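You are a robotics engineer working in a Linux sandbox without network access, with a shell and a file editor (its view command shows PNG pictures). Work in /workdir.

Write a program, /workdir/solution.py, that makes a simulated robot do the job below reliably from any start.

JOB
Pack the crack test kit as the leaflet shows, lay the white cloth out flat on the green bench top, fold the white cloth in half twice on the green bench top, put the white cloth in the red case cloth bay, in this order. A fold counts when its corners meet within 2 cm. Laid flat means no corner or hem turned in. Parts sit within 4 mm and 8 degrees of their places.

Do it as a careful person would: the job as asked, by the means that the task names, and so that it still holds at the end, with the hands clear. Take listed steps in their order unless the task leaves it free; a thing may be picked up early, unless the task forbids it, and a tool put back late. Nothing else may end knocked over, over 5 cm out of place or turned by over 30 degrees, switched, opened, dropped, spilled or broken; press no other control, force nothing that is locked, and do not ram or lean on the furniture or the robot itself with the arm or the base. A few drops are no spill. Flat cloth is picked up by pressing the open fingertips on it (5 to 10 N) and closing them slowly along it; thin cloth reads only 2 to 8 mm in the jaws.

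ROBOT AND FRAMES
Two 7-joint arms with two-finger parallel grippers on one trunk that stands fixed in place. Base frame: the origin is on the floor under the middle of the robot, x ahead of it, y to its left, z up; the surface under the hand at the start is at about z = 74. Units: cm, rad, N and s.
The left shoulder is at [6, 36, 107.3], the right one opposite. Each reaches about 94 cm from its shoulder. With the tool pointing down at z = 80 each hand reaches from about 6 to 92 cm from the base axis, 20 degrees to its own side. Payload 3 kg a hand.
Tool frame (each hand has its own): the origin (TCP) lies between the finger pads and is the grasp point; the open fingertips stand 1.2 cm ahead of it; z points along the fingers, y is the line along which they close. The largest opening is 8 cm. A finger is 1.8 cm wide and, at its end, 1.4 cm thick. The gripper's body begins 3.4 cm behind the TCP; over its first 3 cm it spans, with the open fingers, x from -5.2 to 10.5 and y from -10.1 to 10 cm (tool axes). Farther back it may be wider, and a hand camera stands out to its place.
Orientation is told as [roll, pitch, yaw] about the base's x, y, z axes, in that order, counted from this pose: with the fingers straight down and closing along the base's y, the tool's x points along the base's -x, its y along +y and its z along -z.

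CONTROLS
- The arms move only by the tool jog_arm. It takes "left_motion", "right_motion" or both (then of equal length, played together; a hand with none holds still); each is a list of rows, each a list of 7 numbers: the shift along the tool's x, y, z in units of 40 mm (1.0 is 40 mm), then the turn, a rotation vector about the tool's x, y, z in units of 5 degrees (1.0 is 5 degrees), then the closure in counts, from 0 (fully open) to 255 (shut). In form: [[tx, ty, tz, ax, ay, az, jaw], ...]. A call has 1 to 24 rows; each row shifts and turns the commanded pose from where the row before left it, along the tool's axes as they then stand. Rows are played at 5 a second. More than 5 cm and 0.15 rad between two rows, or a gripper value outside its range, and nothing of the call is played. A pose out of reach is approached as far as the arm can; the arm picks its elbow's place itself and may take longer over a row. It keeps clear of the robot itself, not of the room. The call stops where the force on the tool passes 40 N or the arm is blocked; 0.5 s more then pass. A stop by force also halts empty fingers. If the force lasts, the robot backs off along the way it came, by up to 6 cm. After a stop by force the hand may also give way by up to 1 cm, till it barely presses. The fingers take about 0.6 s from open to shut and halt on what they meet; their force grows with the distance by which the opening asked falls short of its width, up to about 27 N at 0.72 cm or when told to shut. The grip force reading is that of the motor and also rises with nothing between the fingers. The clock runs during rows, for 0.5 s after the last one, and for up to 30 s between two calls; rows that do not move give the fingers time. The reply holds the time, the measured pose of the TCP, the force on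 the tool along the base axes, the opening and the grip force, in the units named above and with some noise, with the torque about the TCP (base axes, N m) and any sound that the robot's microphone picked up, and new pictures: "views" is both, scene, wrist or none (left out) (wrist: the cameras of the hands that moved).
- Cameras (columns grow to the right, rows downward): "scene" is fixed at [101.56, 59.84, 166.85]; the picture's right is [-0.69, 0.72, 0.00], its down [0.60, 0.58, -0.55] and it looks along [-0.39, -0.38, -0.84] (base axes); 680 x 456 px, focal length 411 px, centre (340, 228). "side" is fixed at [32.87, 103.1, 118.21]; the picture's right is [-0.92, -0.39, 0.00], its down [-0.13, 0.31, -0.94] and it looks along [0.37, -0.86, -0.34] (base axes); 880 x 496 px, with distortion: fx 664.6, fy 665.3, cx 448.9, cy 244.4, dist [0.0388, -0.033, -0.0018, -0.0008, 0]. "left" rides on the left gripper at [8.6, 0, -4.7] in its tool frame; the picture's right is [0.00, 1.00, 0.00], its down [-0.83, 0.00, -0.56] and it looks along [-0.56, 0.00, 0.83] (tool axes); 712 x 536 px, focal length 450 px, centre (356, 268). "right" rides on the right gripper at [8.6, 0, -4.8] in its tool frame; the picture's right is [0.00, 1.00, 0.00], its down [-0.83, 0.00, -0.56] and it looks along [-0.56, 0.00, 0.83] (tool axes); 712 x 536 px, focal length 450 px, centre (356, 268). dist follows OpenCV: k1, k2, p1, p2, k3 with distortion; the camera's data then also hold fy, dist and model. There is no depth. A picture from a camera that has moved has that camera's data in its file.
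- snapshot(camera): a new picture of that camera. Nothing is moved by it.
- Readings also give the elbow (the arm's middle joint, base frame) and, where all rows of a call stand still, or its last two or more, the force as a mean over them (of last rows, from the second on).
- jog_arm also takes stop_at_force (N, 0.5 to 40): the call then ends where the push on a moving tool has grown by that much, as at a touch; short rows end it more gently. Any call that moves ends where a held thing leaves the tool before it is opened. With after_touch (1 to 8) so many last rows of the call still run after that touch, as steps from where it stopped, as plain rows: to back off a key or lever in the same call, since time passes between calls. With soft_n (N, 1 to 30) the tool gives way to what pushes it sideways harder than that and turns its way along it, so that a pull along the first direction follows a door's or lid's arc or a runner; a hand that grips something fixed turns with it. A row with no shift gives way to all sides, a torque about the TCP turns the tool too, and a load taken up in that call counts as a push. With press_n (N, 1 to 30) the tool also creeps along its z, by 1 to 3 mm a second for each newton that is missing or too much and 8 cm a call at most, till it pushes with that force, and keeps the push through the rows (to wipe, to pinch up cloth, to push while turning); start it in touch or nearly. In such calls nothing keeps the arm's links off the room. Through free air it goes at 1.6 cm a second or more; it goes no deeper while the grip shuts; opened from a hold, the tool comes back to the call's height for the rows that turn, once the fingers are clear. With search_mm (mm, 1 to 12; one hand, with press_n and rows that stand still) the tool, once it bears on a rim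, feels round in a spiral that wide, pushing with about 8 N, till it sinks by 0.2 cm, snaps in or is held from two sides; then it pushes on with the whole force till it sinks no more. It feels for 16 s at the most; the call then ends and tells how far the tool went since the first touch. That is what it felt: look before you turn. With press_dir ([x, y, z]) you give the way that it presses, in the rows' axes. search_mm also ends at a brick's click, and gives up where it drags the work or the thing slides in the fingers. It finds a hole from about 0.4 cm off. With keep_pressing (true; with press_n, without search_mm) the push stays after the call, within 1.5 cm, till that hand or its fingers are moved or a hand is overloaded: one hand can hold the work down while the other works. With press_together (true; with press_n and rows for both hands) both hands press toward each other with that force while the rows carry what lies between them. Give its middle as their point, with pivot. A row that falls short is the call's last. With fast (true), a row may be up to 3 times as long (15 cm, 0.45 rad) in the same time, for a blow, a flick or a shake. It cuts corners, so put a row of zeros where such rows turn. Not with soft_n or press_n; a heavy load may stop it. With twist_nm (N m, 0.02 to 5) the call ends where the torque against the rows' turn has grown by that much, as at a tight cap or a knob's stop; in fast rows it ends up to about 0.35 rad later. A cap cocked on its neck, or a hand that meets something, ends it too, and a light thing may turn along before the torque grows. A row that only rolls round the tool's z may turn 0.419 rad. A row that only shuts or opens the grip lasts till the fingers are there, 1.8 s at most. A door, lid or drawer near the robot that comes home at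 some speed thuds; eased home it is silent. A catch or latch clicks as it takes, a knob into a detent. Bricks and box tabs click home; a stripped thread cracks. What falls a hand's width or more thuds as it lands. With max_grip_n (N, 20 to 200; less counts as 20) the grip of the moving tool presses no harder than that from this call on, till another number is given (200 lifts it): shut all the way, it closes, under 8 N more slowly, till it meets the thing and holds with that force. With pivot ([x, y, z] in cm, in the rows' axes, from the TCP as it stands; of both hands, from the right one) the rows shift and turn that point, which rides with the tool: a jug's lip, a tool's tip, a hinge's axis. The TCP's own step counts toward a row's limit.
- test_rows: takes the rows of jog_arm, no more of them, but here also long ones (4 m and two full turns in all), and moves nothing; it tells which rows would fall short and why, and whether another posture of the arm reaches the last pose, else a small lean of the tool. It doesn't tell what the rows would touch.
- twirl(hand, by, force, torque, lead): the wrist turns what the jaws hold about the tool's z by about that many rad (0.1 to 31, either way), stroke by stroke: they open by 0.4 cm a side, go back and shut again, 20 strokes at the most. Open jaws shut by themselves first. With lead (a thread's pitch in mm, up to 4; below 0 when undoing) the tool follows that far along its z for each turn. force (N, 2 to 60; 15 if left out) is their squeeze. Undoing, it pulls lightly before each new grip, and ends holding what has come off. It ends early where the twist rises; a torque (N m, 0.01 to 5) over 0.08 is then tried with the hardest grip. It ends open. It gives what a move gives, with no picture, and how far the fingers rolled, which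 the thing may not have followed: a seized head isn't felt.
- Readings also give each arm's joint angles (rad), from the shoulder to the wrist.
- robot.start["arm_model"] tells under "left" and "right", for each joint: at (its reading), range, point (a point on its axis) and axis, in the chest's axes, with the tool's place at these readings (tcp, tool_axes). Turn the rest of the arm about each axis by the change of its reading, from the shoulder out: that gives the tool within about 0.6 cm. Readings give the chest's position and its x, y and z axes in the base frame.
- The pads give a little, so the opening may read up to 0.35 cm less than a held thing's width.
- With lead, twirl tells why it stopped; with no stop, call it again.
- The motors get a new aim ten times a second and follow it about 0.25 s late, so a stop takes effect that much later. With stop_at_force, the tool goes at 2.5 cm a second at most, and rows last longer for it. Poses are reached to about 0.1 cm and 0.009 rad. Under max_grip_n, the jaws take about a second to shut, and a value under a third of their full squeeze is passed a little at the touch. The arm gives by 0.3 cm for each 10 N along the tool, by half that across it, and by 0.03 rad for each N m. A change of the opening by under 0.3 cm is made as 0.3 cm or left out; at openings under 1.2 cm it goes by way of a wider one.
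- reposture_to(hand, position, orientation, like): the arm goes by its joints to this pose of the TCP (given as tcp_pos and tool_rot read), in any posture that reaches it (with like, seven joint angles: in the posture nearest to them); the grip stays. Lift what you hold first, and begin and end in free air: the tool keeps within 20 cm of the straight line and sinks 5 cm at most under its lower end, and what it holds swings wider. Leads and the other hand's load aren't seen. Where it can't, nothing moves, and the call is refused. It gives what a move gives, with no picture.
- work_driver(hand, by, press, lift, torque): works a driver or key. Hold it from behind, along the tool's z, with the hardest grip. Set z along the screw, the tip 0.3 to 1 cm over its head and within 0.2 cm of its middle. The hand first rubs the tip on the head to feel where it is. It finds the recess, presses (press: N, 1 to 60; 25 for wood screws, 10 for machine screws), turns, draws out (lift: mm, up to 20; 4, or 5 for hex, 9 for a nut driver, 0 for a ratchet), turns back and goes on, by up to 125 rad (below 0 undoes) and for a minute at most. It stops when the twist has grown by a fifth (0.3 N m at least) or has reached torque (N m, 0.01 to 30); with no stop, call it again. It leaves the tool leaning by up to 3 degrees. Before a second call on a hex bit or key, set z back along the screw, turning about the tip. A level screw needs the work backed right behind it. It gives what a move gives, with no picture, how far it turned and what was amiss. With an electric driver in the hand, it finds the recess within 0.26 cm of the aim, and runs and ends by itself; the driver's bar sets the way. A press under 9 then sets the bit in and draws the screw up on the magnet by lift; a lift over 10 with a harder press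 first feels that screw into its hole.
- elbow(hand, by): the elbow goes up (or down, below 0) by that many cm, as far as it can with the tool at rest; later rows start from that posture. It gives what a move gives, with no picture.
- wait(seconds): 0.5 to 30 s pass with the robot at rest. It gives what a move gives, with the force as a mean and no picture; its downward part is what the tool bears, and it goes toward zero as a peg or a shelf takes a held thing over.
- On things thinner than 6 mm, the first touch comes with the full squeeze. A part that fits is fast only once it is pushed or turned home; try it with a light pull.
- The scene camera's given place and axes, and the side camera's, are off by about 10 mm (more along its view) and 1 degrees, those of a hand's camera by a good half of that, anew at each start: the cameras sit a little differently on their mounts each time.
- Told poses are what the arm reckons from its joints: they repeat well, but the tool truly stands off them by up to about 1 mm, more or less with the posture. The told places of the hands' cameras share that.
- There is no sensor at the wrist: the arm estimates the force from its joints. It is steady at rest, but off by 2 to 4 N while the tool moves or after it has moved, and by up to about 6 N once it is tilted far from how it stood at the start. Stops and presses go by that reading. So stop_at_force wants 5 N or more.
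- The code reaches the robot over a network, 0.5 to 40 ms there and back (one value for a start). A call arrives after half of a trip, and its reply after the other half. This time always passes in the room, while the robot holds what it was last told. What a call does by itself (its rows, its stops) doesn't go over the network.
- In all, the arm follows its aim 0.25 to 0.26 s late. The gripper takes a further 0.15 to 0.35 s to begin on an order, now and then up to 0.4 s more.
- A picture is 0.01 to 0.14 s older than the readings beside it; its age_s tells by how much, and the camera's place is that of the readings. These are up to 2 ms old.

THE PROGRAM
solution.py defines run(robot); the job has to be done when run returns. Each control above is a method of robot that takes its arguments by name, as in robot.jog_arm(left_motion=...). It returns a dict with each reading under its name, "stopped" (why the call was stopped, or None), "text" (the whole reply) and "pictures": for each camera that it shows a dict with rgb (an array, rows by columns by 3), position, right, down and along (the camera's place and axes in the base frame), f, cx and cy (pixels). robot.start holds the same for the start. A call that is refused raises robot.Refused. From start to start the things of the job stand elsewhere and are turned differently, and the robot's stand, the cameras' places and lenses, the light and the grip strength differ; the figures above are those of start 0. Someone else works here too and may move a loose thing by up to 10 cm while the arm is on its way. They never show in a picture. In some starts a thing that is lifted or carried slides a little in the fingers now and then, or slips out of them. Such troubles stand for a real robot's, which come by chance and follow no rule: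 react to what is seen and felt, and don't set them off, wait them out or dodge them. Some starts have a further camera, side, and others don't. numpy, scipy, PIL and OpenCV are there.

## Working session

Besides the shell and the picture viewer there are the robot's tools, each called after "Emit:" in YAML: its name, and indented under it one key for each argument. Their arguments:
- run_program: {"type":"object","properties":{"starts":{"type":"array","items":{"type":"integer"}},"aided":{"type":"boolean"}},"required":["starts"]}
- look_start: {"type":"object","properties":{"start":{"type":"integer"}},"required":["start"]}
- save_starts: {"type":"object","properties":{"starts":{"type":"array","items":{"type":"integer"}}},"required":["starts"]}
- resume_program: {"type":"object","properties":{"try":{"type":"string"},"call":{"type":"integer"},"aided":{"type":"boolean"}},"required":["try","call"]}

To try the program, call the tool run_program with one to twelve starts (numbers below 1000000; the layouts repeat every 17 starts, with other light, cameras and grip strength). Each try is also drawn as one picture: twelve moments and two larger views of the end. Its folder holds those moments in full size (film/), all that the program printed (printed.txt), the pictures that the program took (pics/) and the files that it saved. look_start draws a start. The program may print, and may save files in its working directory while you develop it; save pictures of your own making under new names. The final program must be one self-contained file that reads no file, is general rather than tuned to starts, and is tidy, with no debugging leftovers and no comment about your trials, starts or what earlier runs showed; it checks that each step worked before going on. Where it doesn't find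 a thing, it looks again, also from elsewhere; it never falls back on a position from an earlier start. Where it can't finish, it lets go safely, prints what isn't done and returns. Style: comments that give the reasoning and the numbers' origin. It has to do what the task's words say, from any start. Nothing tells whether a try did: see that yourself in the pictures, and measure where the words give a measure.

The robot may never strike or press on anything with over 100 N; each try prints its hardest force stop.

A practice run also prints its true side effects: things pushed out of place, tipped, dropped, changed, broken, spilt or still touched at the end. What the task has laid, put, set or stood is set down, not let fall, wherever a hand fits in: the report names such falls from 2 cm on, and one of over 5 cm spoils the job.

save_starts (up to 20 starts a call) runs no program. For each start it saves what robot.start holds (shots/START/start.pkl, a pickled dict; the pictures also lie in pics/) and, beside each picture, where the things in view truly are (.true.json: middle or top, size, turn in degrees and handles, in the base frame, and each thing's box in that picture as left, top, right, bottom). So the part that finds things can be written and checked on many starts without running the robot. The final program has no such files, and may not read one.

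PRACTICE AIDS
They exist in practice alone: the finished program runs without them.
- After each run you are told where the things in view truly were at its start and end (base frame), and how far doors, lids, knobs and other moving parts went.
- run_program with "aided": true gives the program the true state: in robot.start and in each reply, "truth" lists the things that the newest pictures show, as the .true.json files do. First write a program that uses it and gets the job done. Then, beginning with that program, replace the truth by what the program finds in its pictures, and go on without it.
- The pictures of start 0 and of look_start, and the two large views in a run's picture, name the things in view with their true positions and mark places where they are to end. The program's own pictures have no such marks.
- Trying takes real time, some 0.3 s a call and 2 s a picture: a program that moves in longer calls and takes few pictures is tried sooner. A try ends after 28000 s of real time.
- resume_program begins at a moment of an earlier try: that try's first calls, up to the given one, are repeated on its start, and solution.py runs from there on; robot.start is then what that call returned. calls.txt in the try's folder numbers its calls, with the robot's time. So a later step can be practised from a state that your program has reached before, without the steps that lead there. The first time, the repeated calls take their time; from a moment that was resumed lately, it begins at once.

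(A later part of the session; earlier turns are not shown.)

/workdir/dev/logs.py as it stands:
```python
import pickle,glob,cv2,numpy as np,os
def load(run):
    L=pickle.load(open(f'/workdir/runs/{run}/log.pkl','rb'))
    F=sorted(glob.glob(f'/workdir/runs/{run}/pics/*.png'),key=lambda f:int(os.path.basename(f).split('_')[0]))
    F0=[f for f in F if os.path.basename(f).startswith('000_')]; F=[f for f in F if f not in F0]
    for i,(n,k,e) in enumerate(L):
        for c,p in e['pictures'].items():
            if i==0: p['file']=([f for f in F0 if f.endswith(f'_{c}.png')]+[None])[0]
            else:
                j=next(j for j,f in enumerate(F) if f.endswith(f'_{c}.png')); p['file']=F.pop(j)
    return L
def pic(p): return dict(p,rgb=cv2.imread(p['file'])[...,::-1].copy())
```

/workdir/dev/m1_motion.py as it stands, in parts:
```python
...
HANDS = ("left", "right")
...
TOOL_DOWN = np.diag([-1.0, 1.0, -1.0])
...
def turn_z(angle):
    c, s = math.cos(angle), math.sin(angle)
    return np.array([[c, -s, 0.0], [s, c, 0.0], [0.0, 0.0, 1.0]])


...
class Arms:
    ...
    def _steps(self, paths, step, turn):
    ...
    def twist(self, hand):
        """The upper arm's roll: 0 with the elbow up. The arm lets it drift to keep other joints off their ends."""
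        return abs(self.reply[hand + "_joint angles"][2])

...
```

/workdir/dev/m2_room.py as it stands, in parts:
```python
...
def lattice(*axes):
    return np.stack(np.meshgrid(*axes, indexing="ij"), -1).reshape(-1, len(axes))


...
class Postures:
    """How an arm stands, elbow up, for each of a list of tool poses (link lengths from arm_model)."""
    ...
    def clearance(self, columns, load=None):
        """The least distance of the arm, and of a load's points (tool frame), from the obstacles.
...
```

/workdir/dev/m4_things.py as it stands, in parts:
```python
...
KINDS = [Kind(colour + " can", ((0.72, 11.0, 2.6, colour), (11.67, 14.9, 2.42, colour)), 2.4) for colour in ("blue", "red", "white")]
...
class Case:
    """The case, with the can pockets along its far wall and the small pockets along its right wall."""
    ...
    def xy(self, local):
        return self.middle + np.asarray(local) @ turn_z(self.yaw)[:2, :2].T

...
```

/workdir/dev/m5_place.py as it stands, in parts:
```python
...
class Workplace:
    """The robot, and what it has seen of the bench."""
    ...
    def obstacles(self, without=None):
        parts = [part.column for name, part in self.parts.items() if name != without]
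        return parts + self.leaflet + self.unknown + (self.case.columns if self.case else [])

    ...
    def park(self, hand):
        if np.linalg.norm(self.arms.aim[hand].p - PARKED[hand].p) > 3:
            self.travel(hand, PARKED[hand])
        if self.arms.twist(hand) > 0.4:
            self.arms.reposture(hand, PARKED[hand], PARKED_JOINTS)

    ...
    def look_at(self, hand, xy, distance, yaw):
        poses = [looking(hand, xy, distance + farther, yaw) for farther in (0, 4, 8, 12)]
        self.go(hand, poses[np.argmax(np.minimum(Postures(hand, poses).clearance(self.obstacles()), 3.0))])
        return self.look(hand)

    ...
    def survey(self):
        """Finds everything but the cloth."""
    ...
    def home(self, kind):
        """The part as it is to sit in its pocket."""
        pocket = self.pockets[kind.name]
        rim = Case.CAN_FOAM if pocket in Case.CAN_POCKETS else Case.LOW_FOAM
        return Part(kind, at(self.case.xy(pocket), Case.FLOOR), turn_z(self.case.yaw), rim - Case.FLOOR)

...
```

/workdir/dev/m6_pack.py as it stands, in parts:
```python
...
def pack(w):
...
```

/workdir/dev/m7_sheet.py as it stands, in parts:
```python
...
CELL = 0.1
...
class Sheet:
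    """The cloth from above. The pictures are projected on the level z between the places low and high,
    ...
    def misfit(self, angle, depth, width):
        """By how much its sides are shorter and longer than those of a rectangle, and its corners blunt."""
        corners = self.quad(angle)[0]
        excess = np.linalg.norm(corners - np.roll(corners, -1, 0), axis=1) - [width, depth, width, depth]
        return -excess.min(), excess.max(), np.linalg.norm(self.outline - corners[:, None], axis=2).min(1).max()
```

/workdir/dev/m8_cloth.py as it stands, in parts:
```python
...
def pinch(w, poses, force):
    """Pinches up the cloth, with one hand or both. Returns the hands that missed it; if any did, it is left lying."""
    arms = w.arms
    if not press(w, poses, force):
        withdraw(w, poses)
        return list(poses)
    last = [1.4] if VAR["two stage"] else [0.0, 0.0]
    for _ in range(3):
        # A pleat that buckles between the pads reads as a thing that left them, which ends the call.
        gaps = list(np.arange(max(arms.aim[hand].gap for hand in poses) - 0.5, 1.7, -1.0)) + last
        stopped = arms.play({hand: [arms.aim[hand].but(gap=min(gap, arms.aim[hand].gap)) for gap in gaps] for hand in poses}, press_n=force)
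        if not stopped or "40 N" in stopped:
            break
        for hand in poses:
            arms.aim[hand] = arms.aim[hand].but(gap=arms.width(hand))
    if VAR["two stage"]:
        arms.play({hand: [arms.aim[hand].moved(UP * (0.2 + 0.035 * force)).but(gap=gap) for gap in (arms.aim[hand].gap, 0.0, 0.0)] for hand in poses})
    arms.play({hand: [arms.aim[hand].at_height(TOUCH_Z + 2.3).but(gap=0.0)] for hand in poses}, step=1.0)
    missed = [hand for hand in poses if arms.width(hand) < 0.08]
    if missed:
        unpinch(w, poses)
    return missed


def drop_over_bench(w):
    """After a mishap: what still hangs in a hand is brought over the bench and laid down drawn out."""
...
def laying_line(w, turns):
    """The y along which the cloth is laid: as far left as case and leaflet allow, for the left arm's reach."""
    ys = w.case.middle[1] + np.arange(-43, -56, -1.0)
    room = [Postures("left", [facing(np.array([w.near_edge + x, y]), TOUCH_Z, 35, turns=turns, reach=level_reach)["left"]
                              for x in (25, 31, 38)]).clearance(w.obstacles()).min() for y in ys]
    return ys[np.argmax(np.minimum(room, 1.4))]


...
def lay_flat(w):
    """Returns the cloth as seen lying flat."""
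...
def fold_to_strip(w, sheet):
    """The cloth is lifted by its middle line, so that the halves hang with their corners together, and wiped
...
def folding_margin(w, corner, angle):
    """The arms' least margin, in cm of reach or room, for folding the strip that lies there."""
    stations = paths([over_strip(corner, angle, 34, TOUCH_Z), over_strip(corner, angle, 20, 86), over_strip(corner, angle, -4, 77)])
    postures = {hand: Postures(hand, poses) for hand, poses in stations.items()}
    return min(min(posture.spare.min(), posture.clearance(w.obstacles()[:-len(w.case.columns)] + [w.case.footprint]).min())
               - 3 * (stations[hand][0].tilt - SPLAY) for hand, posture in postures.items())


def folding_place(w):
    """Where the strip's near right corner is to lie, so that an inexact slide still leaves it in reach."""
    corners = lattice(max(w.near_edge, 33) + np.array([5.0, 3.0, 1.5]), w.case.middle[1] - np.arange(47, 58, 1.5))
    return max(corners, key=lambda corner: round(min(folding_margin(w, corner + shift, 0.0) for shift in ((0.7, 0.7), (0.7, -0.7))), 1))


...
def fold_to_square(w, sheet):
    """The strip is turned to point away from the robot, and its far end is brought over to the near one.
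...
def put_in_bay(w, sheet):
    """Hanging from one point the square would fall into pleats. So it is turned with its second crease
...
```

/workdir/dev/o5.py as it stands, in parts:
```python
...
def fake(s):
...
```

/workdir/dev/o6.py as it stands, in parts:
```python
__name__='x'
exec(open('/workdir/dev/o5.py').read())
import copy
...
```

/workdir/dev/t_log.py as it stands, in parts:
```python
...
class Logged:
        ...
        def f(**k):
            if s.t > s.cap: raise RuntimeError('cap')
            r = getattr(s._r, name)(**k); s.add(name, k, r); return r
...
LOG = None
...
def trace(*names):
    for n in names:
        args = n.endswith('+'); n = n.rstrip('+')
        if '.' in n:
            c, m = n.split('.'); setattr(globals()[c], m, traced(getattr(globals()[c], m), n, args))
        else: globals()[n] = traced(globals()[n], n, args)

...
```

```bash
cd /workdir; cat dev/m5_place.py dev/m6_pack.py
```

```text
# ---------------------------------------------------------------- the workplace

PARKED = {"left": Pose(np.array([36.0, 52.0, 110.0])), "right": Pose(np.array([36.0, -52.0, 110.0]))}
# The joints there with the elbow up; the arms are mirror images, so one list does for both.
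PARKED_JOINTS = [-0.49, -0.85, 0.0, 2.6, 0.0, 1.4, -0.49]
# Where the hand camera looks, from the case's middle, and with which heading.
CASE_VIEWS = [((4, -2), 1.2), ((4, -2), -0.2), ((4, -4), -1.6), ((10, -6), -3.0)]
PART_VIEWS = [((15, -32), -3.3), ((-8, -32), -3.1), ((0, -32), -1.5)]
FURTHER_VIEWS = [[((0, -5), -1.0), ((12, -22), -0.3), ((-5, -48), -1.0)], [((18, -45), -0.6), ((-5, 20), 0.0), ((-8, -25), 0.3)]]
FOUND = 0.5
# Until the parts are found, anything as tall as a can may stand anywhere.
ANYWHERE = [Column(np.array([65.0, 0.0]), BENCH_Z + 15.5, (45.0, 80.0))]


class Workplace:
    """The robot, and what it has seen of the bench."""

    def __init__(self, robot):
        self.robot, self.arms = robot, Arms(robot)
        self.cameras = {hand: Camera() for hand in HANDS}
        self.case, self.near_edge, self.pockets = None, None, {}
        self.parts, self.overview = {}, []
        self.leaflet = []
        self.unknown = ANYWHERE

    def obstacles(self, without=None):
        parts = [part.column for name, part in self.parts.items() if name != without]
        return parts + self.leaflet + self.unknown + (self.case.columns if self.case else [])

    def travel(self, hand, goal, load=None, without=None, margin=3.0):
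        """Takes a hand to a pose through free air. Returns why it stopped, or None."""
        return self.arms.move(hand, *route(hand, self.arms.aim[hand], goal, self.obstacles(without), load, margin), turn=0.145)

    def park(self, hand):
        if np.linalg.norm(self.arms.aim[hand].p - PARKED[hand].p) > 3:
            self.travel(hand, PARKED[hand])
        if self.arms.twist(hand) > 0.4:
            self.arms.reposture(hand, PARKED[hand], PARKED_JOINTS)

    def go(self, hand, goal):
        """The same for an empty hand that works alone; the other one makes way first."""
        self.park(OTHER[hand])
        if self.arms.twist(hand) > 1.25:
            self.park(hand)
        return self.travel(hand, goal)

    def look(self, hand):
        picture = self.robot.snapshot(camera=hand)["pictures"][hand]
        return View(picture, self.cameras[hand], self.arms.measured(hand).but(gap=self.arms.width(hand)))

    def look_at(self, hand, xy, distance, yaw):
        poses = [looking(hand, xy, distance + farther, yaw) for farther in (0, 4, 8, 12)]
        self.go(hand, poses[np.argmax(np.minimum(Postures(hand, poses).clearance(self.obstacles()), 3.0))])
        return self.look(hand)

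    def find_case(self):
        """Finds the case, and calibrates the left camera on it. Returns the views."""
        for xy in [(50, 26), (62, 26), (50, 10), (50, 42), (55, -5)]:
            views = [self.look_at("left", xy, 48, 0.0)]
            case, support = search_case(views)
            if support > 0.35:
                views += [self.look_at("left", case.xy(offset), 39, yaw) for offset, yaw in CASE_VIEWS]
                case, support = calibrate(views, case, (1.0, 1.0, 0.05), self.parts.values())
                if support > 0.6:
                    self.case = case
                    return views
        raise Unfinished("the case is not to be seen")

    def follow_case(self):
        """Finds the case again, as it may have been moved; what is packed has gone along. Returns the views."""
        views = [self.look_at("left", self.case.xy((2, -2)), 44, yaw) for yaw in (0.0, -1.0)]
        case, support = self.case.fitted(views, self.parts.values())
        if support < 0.6:
            case, support = search_case(views)
        if support < 0.4:
            raise Unfinished("the case is not to be seen")
        self.case = case
        self.parts = {name: self.home(part.kind) if part.sunk else part for name, part in self.parts.items()}
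        return views

    def calibrate_right_camera(self):
        for distance in (44, 50):
            views = [self.look_at("right", self.case.xy((3, -5)), distance, yaw) for yaw in (0.4, 1.4)]
            if calibrate(views, self.case, (0, 0, 0), self.parts.values())[1] > 0.6:
                return

    def survey(self):
        """Finds everything but the cloth."""
        views = self.find_case()
        self.read_tags(views)
        self.leaflet = search_leaflet(views, self.case)[0]
        self.calibrate_right_camera()
        self.find_parts(KINDS)
        self.leaflet, score = search_leaflet(views + self.overview, self.case)
        if score < FOUND:
            self.leaflet = [Column(self.case.xy((32, 4)), BENCH_Z + 26.5, (12.0, 30.0))]
        self.near_edge, score = search_near_edge(views + self.overview, self.case)
        if score < FOUND:
            raise Unfinished("the bench's near edge is not to be seen")

    def read_tags(self, views):
        """Each can belongs in the pocket that is tagged with its colour."""
        spots = np.array([at(self.case.xy(tag), Case.CAN_FOAM) for tag in Case.TAGS])[:, None] + lattice([0], [-1, 0, 1], [0])
        colours = ("blue", "red", "white")
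        shares = agreement(views, lambda eye: [(colour, spots) for colour in colours])
        self.pockets = {colour + " can": Case.CAN_POCKETS[share.argmax()] for colour, share in zip(colours, shares)}
        if len(set(self.pockets.values())) < 3:
            raise Unfinished("the pockets' tags cannot be told apart")
        self.pockets.update(Case.SMALL_POCKETS)

    def home(self, kind):
        """The part as it is to sit in its pocket."""
        pocket = self.pockets[kind.name]
        rim = Case.CAN_FOAM if pocket in Case.CAN_POCKETS else Case.LOW_FOAM
        return Part(kind, at(self.case.xy(pocket), Case.FLOOR), turn_z(self.case.yaw), rim - Case.FLOOR)

    def others(self, kind):
        return [part for name, part in self.parts.items() if name != kind.name]

    def resting_places(self):
        """Points, 0.4 cm apart, of the bench and of the case's floor and foam."""
        xy = self.case.middle + lattice(np.arange(-22, 41, 0.4), np.arange(-70, 36, 0.4))
        places = np.c_[xy, np.full(len(xy), BENCH_Z)]
        places[self.case.footprint.distance(places) < 0, 2] = Case.FLOOR
        for foam in self.case.columns[-2:]:
            places[foam.distance(places) < 0, 2] = foam.top
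        return places

    def find_parts(self, kinds):
        """Finds these parts, standing on the bench at first, then lying too and from further places."""
        for kind in kinds:
            self.parts.pop(kind.name, None)
        self.overview, self.unknown, places = [], ANYWHERE, self.resting_places()
        for round_, spots in enumerate([PART_VIEWS] + FURTHER_VIEWS):
            self.overview += [self.look_at("left", self.case.xy(offset), 48, yaw) for offset, yaw in spots]
            for kind in kinds:
                if kind.name not in self.parts:
                    self._find_part(kind, places if round_ else places[places[:, 2] == BENCH_Z], round_ > 0)
            if len(self.parts) == len(KINDS):
                self.unknown = []
                return
        raise Unfinished("not to be seen: " + ", ".join(kind.name for kind in kinds if kind.name not in self.parts))

    def _find_part(self, kind, places, thorough):
        others = self.others(kind)
        part, score = search_part(kind, self.overview, places, standing(kind), others)
        if score < 0.7 and thorough:
            part, score = max((part, score), search_part(kind, self.overview, places, lying(kind), others), key=lambda found: found[1])
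        if score > (FOUND if thorough else 0.6):
            self.parts[kind.name] = part


# ---------------------------------------------------------------- packing

def grasps(w, hand, part, tilt, gap, yaws=None):
    """The usable hand poses on a part, with their cost. tilt is the fingers' tilt when the part stands."""
    kind = part.kind
    # The gripper's body begins 3.4 cm behind the TCP; the part's upper rim stays 0.3 cm short of it.
    depth = min(kind.depth - 0.5 * abs(math.sin(tilt)), (3.1 - max(kind.width / 2, min(kind.half_length, 2.4)) * abs(math.sin(tilt))) / math.cos(tilt))
    p = part.foot + part.axes[:, 2] * (kind.height - depth)
    if not part.upright:
        # A lying part is taken with the hand leaning over its top, so that a forward swing stands it up.
        yaws = math.atan2(part.axes[1, 2], part.axes[0, 2]) + 2 * math.pi * np.arange(-1, 2)
        tilt, p = max(tilt - math.pi / 2, -0.8), p + UP * max(1.75 - kind.width / 2, 0)
    elif kind.half_length:
        yaws = part.yaw + math.pi * np.arange(-2, 3)
    else:
        yaws = np.arange(-4.1, 4.1, 0.2)
    # In a pocket the fingertips stay above the foam.
    p[2] = max(p[2], part.foot[2] + part.sunk + 0.2 + FINGERTIP * math.cos(tilt) + 0.9 * abs(math.sin(tilt)))
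    poses = [Pose(p, yaw, tilt, gap=gap) for yaw in yaws]
    postures = Postures(hand, poses)
    clearance = postures.clearance([other.column for other in w.others(kind)] + w.leaflet)
    usable = (postures.spare > 0) & (Postures(hand, [q.moved(UP * 12) for q in poses]).spare > 0)
    usable &= (postures.clearance(w.case.columns) > 0.1) & (clearance > 0.3)
    bearing = math.atan2(*(p - SHOULDER[hand])[1::-1])
    return [(3 * max(0, 2 - room) ** 2 + 0.3 * abs(q.yaw - bearing), q) for q, room, ok in zip(poses, clearance, usable) if ok]


def plan_transfer(w, hand, part, goal):
    """The cheapest (cost, pose to take the part, pose to put it at the goal), or None.
    Tilt costs, since it lowers the wrist and the camera toward the other parts."""
    best = None
    # A squat part rights itself from a small lean, so it needs less than the whole quarter turn.
    stand_up = np.arange(0.55 if part.kind.height < 5 else 0.8, 1.3, 0.1)
    for tilt in sorted(np.arange(-3, 7) * 0.15, key=abs) if part.upright else stand_up:
        if best and 2 * abs(tilt) > best[0]:
            break
        takes, puts = grasps(w, hand, part, tilt, part.kind.width + 1.6), grasps(w, hand, goal, tilt, part.kind.width + 0.8)
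        options = [(a + b + 0.3 * abs(take.yaw - put.yaw) + 2 * abs(tilt) + 0.3 * (tilt < 0), take, put) for a, take in takes for b, put in puts]
        best = min(options + ([best] if best else []), key=lambda option: option[0], default=None)
    return best


def free_spot(w, kind):
    """The part standing on bare bench beside the case, well away from the others."""
    spots = np.array([at(w.case.xy(xy), BENCH_Z) for xy in lattice(np.arange(-12, 13, 2.0), np.arange(-42, -23, 2.0))])
    around = np.vstack([circle(radius, 0, np.arange(12) * math.pi / 6)[0] for radius in (2, 4.5)])
    bare = agreement(w.overview, lambda eye: [("bench", spots[:, None] + around)])[0]
    room = np.min([column.distance(spots) for column in w.obstacles(kind.name)], axis=0)
    merit = np.minimum(room, 12) + 30 * bare - 0.15 * np.linalg.norm(spots[:, :2] - w.case.xy((-2, -30)), axis=1)
    return Part(kind, spots[merit.argmax()], np.eye(3))


def carried_along(part, before, after):
    """The part after the frame (origin, axes) that holds it has moved."""
    turn = after[1] @ before[1].T
    return replace(part, foot=after[0] + turn @ (part.foot - before[0]), axes=turn @ part.axes, sunk=0.0)


def find_in_fingers(view, expected, gain, may_swing):
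    """The held part in the picture, and its support. It may have slid down, or, taken lying, swung
    between the pads; that is believed only where the support is better by the given gain."""
    hand, fit = view.hand_pose, lambda part: part.fitted([view], (0.15, 0.15, 0.3, 0.01, 0.01, 0.03), reaches=(0.4, 0.2, 0.1))
    unmoved, support = fit(expected)
    if support < 0.85:
        guesses = [replace(expected, foot=expected.foot - UP * slide) for slide in (0.8, 1.5, 2.2, 2.9)]
        guesses += [carried_along(expected, (hand.p, np.eye(3)), (hand.p, Rotation.from_rotvec(swing * hand.axes[:, 1]).as_matrix()))
                    for swing in (-0.45, -0.3, -0.15, 0.15, 0.3, 0.45) if may_swing]
        moved, its_support = max(map(fit, guesses), key=lambda found: found[1])
        if its_support > max(support + gain, FOUND):
            return moved, its_support
    return unmoved, support


def let_go(w, hand, gap):
    """Opens the fingers and draws them straight up."""
    w.arms.set_gap(hand, min(gap, 8.0))
    w.arms.move(hand, w.arms.aim[hand].moved(UP * 6), step=2)


def take(w, hand, part, grasp):
    """Takes the part, looking at it twice on the way down. Returns it as held and that view, or None."""
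    arms, kind = w.arms, part.kind
    hover = grasp.moved(UP * 6).but(gap=8.0)
    if w.go(hand, hover):
        return None
    seen, support = part.fitted([w.look(hand)], screens=w.others(kind), reaches=(1.0, 0.5, 0.25, 0.1))
    if support < FOUND or np.linalg.norm(seen.foot - part.foot) > 1.3:
        return None
    w.parts[kind.name] = seen
    if kind.half_length or not part.upright:
        grasp = grasp.but(p=carried_along(replace(part, foot=grasp.p), part.frame, seen.frame).foot, yaw=grasp.yaw + wrap(seen.yaw - part.yaw))
    else:
        grasp = grasp.moved(seen.foot - part.foot)
    if arms.move(hand, grasp.moved(UP * 4.5), grasp, step=1.5, stop_at_force=8):
        arms.move(hand, hover)
        return None
    again, support = seen.fitted([w.look(hand)], (0.3, 0.3, 0, 0, 0, 0), w.others(kind), (0.4, 0.2, 0.1))
    if support < 0.3 or np.linalg.norm(again.foot - seen.foot) > 0.6:
        arms.move(hand, hover)
        return None
    arms.set_gap(hand, 0.0)
    down = arms.measured(hand)
    if abs(arms.width(hand) - kind.width) < 0.5 and not arms.move(hand, grasp.but(gap=0.0).moved(UP * (3 + part.sunk)), step=1):
        view = w.look(hand)
        expected = carried_along(seen, (down.p, down.axes), (view.hand_pose.p, view.hand_pose.axes))
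        held, support = find_in_fingers(view, expected, 0.1, not part.upright)
        if support > 0.4 and (not part.upright or np.linalg.norm(held.foot - expected.foot) < 0.7):
            return held, view
    # It is not held as it should be: it goes back down before the fingers open.
    if arms.width(hand) > 1:
        arms.move(hand, grasp.but(gap=0.0), step=0.25, stop_at_force=6)
    let_go(w, hand, kind.width + 2.5)
    return None


def pose_for(held, hand_pose, foot, pose):
    """The pose, turned as given, that brings the held part's foot there."""
    return pose.but(p=foot - pose.axes @ hand_pose.axes.T @ (held.foot - hand_pose.p), gap=0.0)


# A pocket leaves a part 0.1 to 0.15 cm of play. Where it meets the rim, it is tried in rings around the aim.
TRIAL_OFFSETS = [np.zeros(3)] + [at(radius * heading(math.pi + 2 * math.pi * step / count), 0)
                                 for radius, count in ((0.22, 6), (0.45, 9)) for step in sorted(range(count), key=lambda i: min(i, count - i))]


def lower_into(w, hand, held, hand_pose, goal, put):
    """Lowers the held part from above the goal. Returns whether it went in."""
    arms = w.arms
    seated = pose_for(held, hand_pose, goal.foot, put).p[2]
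    # Down to the floor, or as far as the fingertips may go.
    lowest, over = max(seated - 0.3, put.p[2] - 0.1 if goal.sunk else 0.0), seated + goal.sunk + 0.5
    for offset in TRIAL_OFFSETS:
        arms.move(hand, pose_for(held, hand_pose, goal.foot + offset, put).at_height(over), step=1.2, stop_at_force=6)
        # The joints stick by about 0.1 cm, which is all the play there is, so the readings close the loop.
        for _ in range(3):
            now = arms.measured(hand)
            error = at(pose_for(held, hand_pose, goal.foot + offset, now).p - now.p, 0)
            if np.linalg.norm(error) < 0.06:
                break
            arms.move(hand, arms.aim[hand].moved(0.7 * error))
        arms.move(hand, arms.aim[hand].at_height(lowest), step=0.25, stop_at_force=6)
        # A part that has slid a little in the fingers reaches the floor early.
        reached = arms.measured(hand).p[2]
        if not goal.sunk or reached < max(seated + 1.4, lowest + 0.25):
            return True
        over = reached + 0.6
        arms.move(hand, arms.aim[hand].at_height(over))
        if arms.width(hand) < 1:
            break
    return False


def transfer(w, hand, part, goal, grasp, put):
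    """Takes the part and sets it at the goal. Returns whether it is seen there afterwards."""
    arms, kind = w.arms, part.kind
    taken = take(w, hand, part, grasp)
    if not taken:
        return False
    held, view = taken
    for _ in range(4):
        pose = view.hand_pose
        # The hand makes up for how the part leans or is turned in it.
        own = carried_along(held, (pose.p, pose.axes), (pose.p, put.axes))
        lean = math.atan2(own.axes[:2, 2] @ heading(put.yaw), own.axes[2, 2])
        put = put.but(tilt=put.tilt + lean * (abs(lean) > 0.03 and kind.height > 5),
                      yaw=put.yaw + wrap(goal.yaw - own.yaw, math.pi) * bool(kind.half_length))
        # 3 cm over the rim the pocket shows in front of the part, and a slide does no harm.
        over = pose_for(held, pose, goal.foot + UP * (goal.sunk + 3), put)
        corners = np.vstack([rectangle(max(kind.half_length, kind.radius), kind.radius, z, 3)[0] for z in (0, kind.height / 2)])
        load = (held.foot + corners @ held.axes.T - pose.p) @ pose.axes
        stopped = w.travel(hand, over, load, without=kind.name)
        if arms.width(hand) < 1:
            let_go(w, hand, 8.0)
            return False
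        if stopped:
            arms.move(hand, arms.aim[hand].moved(UP * 4))
        before, view = view, w.look(hand)
        held = carried_along(held, before.frame(), view.frame())
        seen, _ = find_in_fingers(view, held, 0.15, not part.upright)
        shifted = np.linalg.norm(seen.foot - held.foot) > 0.9
        if shifted:
            held = seen
        if stopped or shifted:
            continue
        if goal.sunk:
            case, support = w.case.fitted([view], w.others(kind) + [held])
            if support < 0.4:
                break
            if support > 0.7:
                goal = replace(goal, foot=at(case.xy(w.pockets[kind.name]), Case.FLOOR))
        if lower_into(w, hand, held, view.hand_pose, goal, put):
            let_go(w, hand, kind.width + 0.8)
            w.parts[kind.name] = goal
            return is_there(goal, [w.look(hand)], w.others(kind))
    # It does not go in, or the case is not where it was: the part is stood on the bench again.
    spot, put = free_spot(w, kind), put.but(gap=0.0)
    w.travel(hand, pose_for(held, view.hand_pose, spot.foot + UP * 3, put), load, without=kind.name)
    lower_into(w, hand, held, view.hand_pose, spot, put)
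    let_go(w, hand, kind.width + 1.6)
    w.parts[kind.name] = spot
    w.follow_case()
    return False


def find_again(w, kind):
    """After a mishap a part may be near where it was last, in its pocket, or anywhere else."""
    last, home, others = w.parts[kind.name], w.home(kind), w.others(kind)
    for part in [home] if last.sunk else [last, home]:
        views = [w.look_at("left", part.foot[:2], 36, yaw) for yaw in (-0.3, -1.5)]
        if not part.sunk:
            part = part.fitted(views, screens=others, reaches=(1.0, 0.5, 0.25, 0.1))[0]
        if is_there(part, views, others):
            w.parts[kind.name] = part
            return
    w.find_parts([part.kind for part in w.parts.values() if not part.sunk or part.kind == kind])


def pack_part(w, kind):
    for _ in range(9):
        part, goal, hand = w.parts[kind.name], w.home(kind), "left"
        if part.sunk:
            return
        plan = plan_transfer(w, hand, part, goal) if part.upright else None
        if not plan or plan[0] > 5:
            # From an awkward place, or lying, it is first stood where the left hand can take it well.
            spot = free_spot(w, kind)
            relays = [(plan_transfer(w, either, part, spot), either) for either in HANDS]
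            relays = [(relay[0], relay, either) for relay, either in relays if relay and (not plan or relay[0] < plan[0] - 2)]
            if relays and (not part.upright or np.linalg.norm(spot.foot - part.foot) > 4):
                (_, plan, hand), goal = min(relays, key=lambda relay: relay[0]), spot
        if not plan:
            raise Unfinished(f"no hand can get at the {kind.name}")
        if not transfer(w, hand, part, goal, *plan[1:]):
            find_again(w, kind)
    raise Unfinished(f"the {kind.name} is not in its pocket")


def is_gone(part, view):
    """Whether the picture shows bare bench where the part should be."""
    low, high, *_ = part.kind.sections[0]
    spots = part.foot + np.outer(np.linspace(low + 0.5, high - 0.5, 5), part.axes[:, 2])
    return view.read(view.project(spots), "bench").mean() > 0.5


def pack(w):
    for _ in range(3):
        for kind in KINDS:
            loose = [part for part in w.parts.values() if not part.sunk]
            if 0 < len(loose) < len(KINDS):
                # Someone may have moved a part meanwhile.
                view = w.look_at("left", np.mean([part.foot[:2] for part in loose], axis=0), 46, -1.3)
                if any(is_gone(part, view) for part in loose):
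                    w.find_parts([part.kind for part in loose])
            pack_part(w, kind)
        views = w.follow_case()
        for kind in KINDS:
            if not is_there(w.home(kind), views, w.others(kind)):
                find_again(w, kind)
        if all(part.sunk for part in w.parts.values()):
            return
    raise Unfinished("the parts do not stay in their pockets")
```

```bash
cd /workdir; cat dev/o5.py dev/off.py; cat tools/calls.py; cat tools/shot.py; cat tools/build.sh; ls; ls tries | tail -30
```

```text
exec(open('/workdir/dev/off.py').read())
import json
def fake(s):
    T={}
    for c in ('scene','left','right'):
        j=json.load(open(f'/workdir/shots/{s}/pics/000_{c}.true.json'))
        for t in (j if isinstance(j,list) else j.get('things',j)): T[t['name']]=t
    w=Workplace.__new__(Workplace); c=np.array(T['red case']['centre'][:2]); w.case=Case(c,0.); w.unknown=[]; w.near_edge=c[0]-21.3
    w.pockets=dict(zip(('white can','red can','blue can'),Case.CAN_POCKETS),**Case.SMALL_POCKETS)
    m=np.array(T['test kit leaflet']['centre'][:2]) if 'test kit leaflet' in T else c+[30,-3]
    w.leaflet=[Column(m+[k*1.35,0],74+(k+1)*5.3,(9.65-k*1.35,21)) for k in range(5)]
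    w.parts={k.name:Part(k,at(T[NAMES[k.name]]['centre'],74),turn_z(wrap(math.radians(T[NAMES[k.name]]['yaw']+90),math.pi))) for k in KINDS}
    return w,T
if __name__=='__main__':
  for s in range(17):
    w,T=fake(s); txt=''
    for k in KINDS:
        p=plan_transfer(w,'left',w.parts[k.name],w.home(k)); txt+=' | %.1f t%.2f d%.1f'%(p[0],p[1].tilt,74+k.height-p[1].p[2]) if p else ' | NONE'
        if not p or p[0]>5:
            spot=Part(k,at(w.case.xy((-2,-30)),74),np.eye(3)); txt+=str([(lambda q:q and round(q[0],1))(plan_transfer(w,h,w.parts[k.name],spot)) for h in HANDS])
        w.parts[k.name]=w.home(k)
    print(s,txt)
  w,T=fake(2)
  for k in KINDS:
    w.parts[k.name]=w.home(k)
  for k in KINDS[2:5]:
    txt=''
    for ax,h in lying(k)[::6]:
        p=Part(k,at(w.case.xy((0,-30)),74+h)-ax[:,2]*sum(k.sections[0][:2])/2,ax); spot=Part(k,at(w.case.xy((-2,-32)),74),np.eye(3))
        txt+=' '+'/'.join((lambda q:'%.1f'%q[0] if q else '-')(plan_transfer(w,h,p,spot)) for h in HANDS)
    print(k.name,txt)
import sys,glob,time; sys.path.insert(0,'/workdir/dev'); sys.path.insert(0,'/workdir/tools')
from logs import load,pic
from mont import mont
for f in sorted(glob.glob('/workdir/dev/m[0-9]*_*.py')): exec(compile(open(f).read(),f,'exec'))
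np.set_printoptions(precision=2,suppress=True,linewidth=170)
def shots(run,h='left'):
    """(index, picture, hand pose, truth) for each picture of that hand"""
    L=load(run); out=[]; last=None
    for i,(n,k,e) in enumerate(L):
        if h+'_tcp_pos' in e: last=e
        if h in e['pictures'] and e['pictures'][h].get('file'):
            r,p,y=last[h+'_tool_rot']
            out.append((i,e['pictures'][h],Pose(np.array(last[h+'_tcp_pos']),y,-p,r,last[h+'_width']),{t['name']:t for t in e.get('truth',[])}))
    return out
def mk(s,cam): return View(pic(s[1]),cam,s[2])
PAL=dict(bench=(0,130,0),red=(0,0,255),blue=(255,0,0),yellow=(0,255,255),wood=(0,110,200),white=(255,255,255),dark=(110,110,110))
def classes(v):
    im=np.zeros(v.sharp.shape,np.float32)
    for c,col in PAL.items():
        m=v.map(c)[...,None]; im=im*(1-m)+m*np.float32(col)
    return im.astype(np.uint8)
def bgr(v): return v.picture['rgb'][...,::-1].copy()

def draw(im,v,P,shown=None,col=(0,255,255),mount=None):
    uv=v.project(P,mount)
    for i,q in enumerate(uv):
        if (shown is None or shown[i]) and abs(q).max()<3000: cv2.circle(im,(int(q[0]*16),int(q[1]*16)),16,col,-1,cv2.LINE_AA,4)
    return im
NAMES={'blue can':'blue cleaner can','red can':'red dye can','white can':'white developer can','torch':'inspection torch','magnifier':'stand magnifier','brush':'brass block brush'}
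def mounts(run):
    import re
    for l in open(f'/workdir/runs/{run}/notes.txt'):
        if 'mounts' in l: return [np.array(m.split(),float) for m in re.findall(r'\[([^\]]*)\]',l)[1:]]
def calib(run):
    """left camera, case: calibrated offline from the first five views (cached)"""
    import pickle,os
    f=f'/tmp/cal_{run}.pkl'; S=shots(run); cam=Camera(); V=[mk(x,cam) for x in S[1:6]]
    if not os.path.exists(f):
        case,_=calibrate(V,search_case(V[:1])[0],(1,1,.05),()); m=cam.mount
        R=shots(run,'right'); rc=Camera()
        if len(R)>2: calibrate([mk(x,rc) for x in R[1:3]],case,(0,0,0),())
        pickle.dump((m,case.middle,case.yaw,rc.mount,rc.bench),open(f,'wb'))
    m,c,y,rm,rb=pickle.load(open(f,'rb')); cam.mount=m; rc=Camera(); rc.mount=rm; rc.bench=rb
    return cam,Case(c,y),rc
def tpart(k,t): return Part(k,np.array(t['centre'])-UP*t['size'][2]/2,turn_z(math.radians(t['yaw']+90)))
def overlay(v,p,im=None,col=(0,255,255)):
    E=p.own_edges(v.eye).placed(*p.frame); return draw(bgr(v) if im is None else im,v,E.points,E.shown,col)
import sys,pickle,glob,numpy as np
run,a,b=sys.argv[1],int(sys.argv[2]),int(sys.argv[3]); h=sys.argv[4] if len(sys.argv)>4 else 'left'; name=sys.argv[5] if len(sys.argv)>5 else None
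L=pickle.load(open(glob.glob(f'/workdir/runs/{run}')[0]+'/log.pkl','rb'))
for i in range(a,min(b+1,len(L))):
    n,k,e=L[i]; o={x:y for x,y in k.items() if 'motion' not in x and x!='press_dir'}
    rows=max([len(v) for x,v in k.items() if 'motion' in x]+[0])
    s=f"{i} {n[:4]} {rows} {list(o.values()) or ''} t{e.get('t','')}"
    for hh in (['left','right'] if h=='both' else [h]):
      if hh+'_tcp_pos' in e: s+=f" {e[hh+'_tcp_pos']} {np.round(e[hh+'_tool_rot'],2).tolist()} F{e[hh+'_wrist_force']} w{e[hh+'_width']} g{e[hh+'_grip_force']}"
    if e.get('stopped'): s+=' STOP'
    for t in e.get('truth') or []:
        if name and name in t['name']: s+=f" T{t.get('own_corners') or t['centre']} {t.get('tilt',t.get('lies_open'))}"
    print(s)
"""shot.py out cols scale run:call ... -> montage of the pictures of these calls, prints cloth truth"""
import sys; sys.path.insert(0,'/workdir/dev')
from logs import *
out,cols,scale=sys.argv[1],int(sys.argv[2]),float(sys.argv[3]); ims=[]; cache={}
for a in sys.argv[4:]:
    r,cs=a.split(':')
    if r not in cache: cache[r]=load(os.path.basename(glob.glob('/workdir/runs/'+r.replace('_','_start'))[0]))
    L=cache[r]
    for c in cs.split(','):
        i=int(c)
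        while i>0 and not L[i][2]['pictures']: i-=1
        for p in L[i][2]['pictures'].values():
            im=cv2.resize(cv2.imread(p['file']),(int(712*scale),int(536*scale)),interpolation=cv2.INTER_AREA); cv2.putText(im,'%s:%d'%(r,i),(3,14),0,.5,(0,255,255),1); ims.append(im)
        if os.environ.get('T'):
            for t in L[i][2].get('truth') or []:
                if t['name'].endswith(os.environ['T']): print(r,i,t.get('own_corners') or t['centre'],t.get('lies_open',t.get('tilt')),t.get('top_z',''))
ims+=[ims[0]*0]*(-len(ims)%cols)
cv2.imwrite(out,np.vstack([np.hstack(ims[i:i+cols]) for i in range(0,len(ims),cols)]))
#!/bin/bash
cd /workdir; cat dev/m[0-9]*_*.py dev/t_log.py ${1:-dev/t1.py} > solution.py; python -m pyflakes solution.py 2>/dev/null | head; python -c "import solution"
dev
pics
runs
shots
solution.py
start0
tools
viewls: cannot access 'tries': No such file or directory
```

```bash
cd /workdir; cat > dev/t1.py <<'EOF'

trace('calibrate', 'search_part', 'plan_transfer', 'find_in_fingers+', 'take', 'lower_into', 'transfer', 'is_there', 'find_again', 'Case.fitted', 'plan_lift', 'pinch', 'is_flat', 'Sheet.misfit', 'laying_line', 'slide+',
      'pinch_middle_line', 'pinch_far_end', 'folding_place', 'Sheet.edge', 'Sheet.stripe')
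VAR = {}
def note(*a): LOG.note(*a)
def cl(tag):
    t = LOG.T.get('white cloth') or {}; c = np.array(t.get('own_corners', np.zeros((4, 3))))
    d = lambda i, j: np.linalg.norm(c[i, :2] - c[j, :2])
    m = {'flat': t.get('lies_open'), 'strip': '%.1f/%.1f' % (d(0, 3), d(1, 2))}.get(tag, '%.1f' % max(d(i, j) for i in range(4) for j in range(4)))
    LOG.note('CLOTH', tag, m, c.tolist(), t.get('lies_open'), t.get('top_z')); LOG.line += ' %s %s' % (tag, m)
note_cloth = cl
def choose(robot):
    import random
    r = random.Random(int(robot.start['pictures']['left']['rgb'].astype(np.int64).sum()))
    VAR.update({'two stage': r.random() < .4, 'gap1': r.choice([5.0, 6.0]), 'end': r.choice([(2.9, 3.6, 4.4), (2.9, 3.6, 4.4), (2.4, 3.0, 3.6)]), 'off': r.choice([0.5, 2.5]),
                'wall': r.choice([[(4.2, 3.4), (4.2, 3.4)], [(2.6, 2.0), (3.2, 2.6), (4.2, 3.4)]])})
    LOG.note('VAR', VAR); LOG.line = '%d %.0f %.1f %.1f %.1f ' % (VAR['two stage'], VAR['gap1'], VAR['end'][0], VAR['off'], VAR['wall'][0][0])
@logged
def run(robot):
    LOG.cap = 640; choose(robot)
    w = Workplace(robot); w.survey(); LOG.note('mounts', w.cameras['left'].mount, w.cameras['right'].mount)
    pack(w); LOG.line += 'packed %d' % LOG.t
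    for attempt in range(2):
        try:
            s = lay_flat(w); cl('flat')
            s = fold_to_strip(w, s); cl('strip'); s.misfit(0, 18.5, 37)
            s = fold_to_square(w, s); cl('square'); s.misfit(0, 18.5, 18.5)
            s = put_in_bay(w, s); cl('bay'); s.misfit(1.57, 18.5, 18.5)
            break
        except Mishap as m:
            LOG.note('MISHAP', m); LOG.line += ' MISHAP'; drop_over_bench(w)
    for h in HANDS: w.park(h)
EOF
cat > /tmp/f.py <<'EOF'
# dry run of the cloth steps with a fake robot that only integrates rows
__name__='x'
exec(open('/workdir/dev/o5.py').read())
import pickle
VAR={'two stage':True,'gap1':5.0,'end':(2.9,3.6,4.4),'off':2.5,'wall':[(4.2,3.4)]}
def note(*a): print('  note',*a)
def note_cloth(t): pass
class Fake:
    def __init__(s):
        s.P={'left':(np.array([36.,52,110]),TOOL_DOWN.copy(),8.),'right':(np.array([36.,-52,110]),TOOL_DOWN.copy(),8.)}; s.n=0; s.start=s.rep(); s.worst=[]
    def rep(s):
        r={'stopped':None,'text':''}
        for h,(p,R,g) in s.P.items():
            r.update({h+'_tcp_pos':p,h+'_tool_rot':Rotation.from_matrix(R@TOOL_DOWN).as_euler('xyz'),h+'_width':max(g,.3),h+'_grip_force':20 if g<.1 else 0,h+'_wrist_force':[0,0,0],h+'_joint angles':[0]*7})
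        return r
    def test_rows(s,**k): return {'text':''}
    def jog_arm(s,**k):
        for h in HANDS:
            rows=k.get(h+'_motion',[]); assert len(rows)<=24
            for r in rows:
                p,R,g=s.P[h]; assert np.linalg.norm(r[:3])*4<=5 and np.linalg.norm(r[3:6])*5/57.3<=.15,r
                s.P[h]=(p+R@np.array(r[:3])*4,R@Rotation.from_rotvec(np.array(r[3:6])*5,degrees=True).as_matrix(),8-r[6]*8/255)
            s.n+=len(rows)/ (2 if len([x for x in k if 'motion' in x])==2 else 1)
        return s.rep()
def rect(c,a,d,wd):
    s=Sheet.__new__(Sheet); s.low=np.array([20.,-80]); g=lattice(np.arange(700),np.arange(1300)).reshape(700,1300,2)*CELL+s.low
    l=np.abs((g-c)@turn_z(a)[:2,:2]); s.mask=(l[...,0]<d/2)&(l[...,1]<wd/2); s.area=s.mask.sum()*.01; s.found=s.whole=True; s.light=s.mask*1.; s.blue=s.mask*0.
    contour = max(cv2.findContours(s.mask.astype(np.uint8), cv2.RETR_EXTERNAL, cv2.CHAIN_APPROX_NONE)[0], key=len); s.outline=s.low+CELL*contour[:,0,::-1]; s.middle=np.array(c,float); s.depth=CELL*ndimage.distance_transform_edt(s.mask); return s
class Near:
    def edge(s,*a): return 0.
    def stripe(s,*a): return 0.
close_up=lambda *a:Near()
_play=Arms.play
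import traceback
def play(self,paths,*a,**k):
    who=[f.name for f in traceback.extract_stack() if f.name not in ('<module>','play','move','carry','travel','go','park','set_gap')]
    steps=self._steps(paths,2.0,.13)
    for h in paths:
        P=Postures(h,[q[h] for q in steps]); sp=P.spare.min(); cl=P.clearance(W.obstacles()).min()
        if sp<0 or cl<.3: print('   !!',h,who[-2:],'spare %.1f clear %.1f'%(sp,cl))
    return _play(self,paths,*a,**k)
Arms.play=play
for n in eval(sys.argv[1]):
    w,T=fake(n); W=w; w.robot=Fake(); w.arms=Arms(w.robot); e,cy=w.near_edge,w.case.middle[1]
    for k in KINDS: w.parts[k.name]=w.home(k)
    class V:
        def project(s,p): return p
        def read(s,p,c): return np.zeros(3)
    w.look=lambda h:V()
    y=laying_line(w,(math.pi/4,0)); fp=folding_place(w)
    print(n,'case',w.case.middle,'line',y-cy,'place',fp-(e,cy),'margin %.1f'%folding_margin(w,fp,0))
    Q=[rect((e+22,y),.1,33,37),rect((e+22,y),0,37,37),rect((e+20,cy-45),0,18.5,37),rect(fp+(18.5,9.25),0,37,18.5),rect(fp+(11,9.25),0,18.5,18.5),rect(w.case.xy((-8.5,-38)),1.55,18.5,18.5)]
    def see_cloth(w,hand='right',near=None,distance=50):
        w.look_at(hand,Q[0].middle,distance,0.); return Q.pop(0) if len(Q)>1 else Q[0]
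    def see_in_bay(w): return rect(w.case.xy(Case.BAY),1.55,18.5,18.5)
    def slide_whole(*a): print('slide',a[2:]); Q.insert(0,rect(a[1].middle+a[2],.1+a[3],33,37))
    s=lay_flat(w); s=fold_to_strip(w,s); s=fold_to_square(w,s); put_in_bay(w,s); print('  rows',w.robot.n); drop_over_bench(w)
EOF
time python /tmp/f.py "(2,8,14,11,3,15)" 2>&1 | tail -80
```

```text
2 case [55.5 30. ] line -46.0 place [  3.  -57.5] margin -2.8
Traceback (most recent call last):
  File "/tmp/f.py", line 57, in <module>
    s=lay_flat(w); s=fold_to_strip(w,s); s=fold_to_square(w,s); put_in_bay(w,s); print('  rows',w.robot.n); drop_over_bench(w)
                                           ~~~~~~~~~~~~~~^^^^^
  File "/workdir/dev/m8_cloth.py", line 428, in fold_to_square
    raise Mishap("the second fold was not pinched")
x.Mishap: the second fold was not pinched
real	0m12.559s
user	0m10.471s
sys	0m0.611s
```

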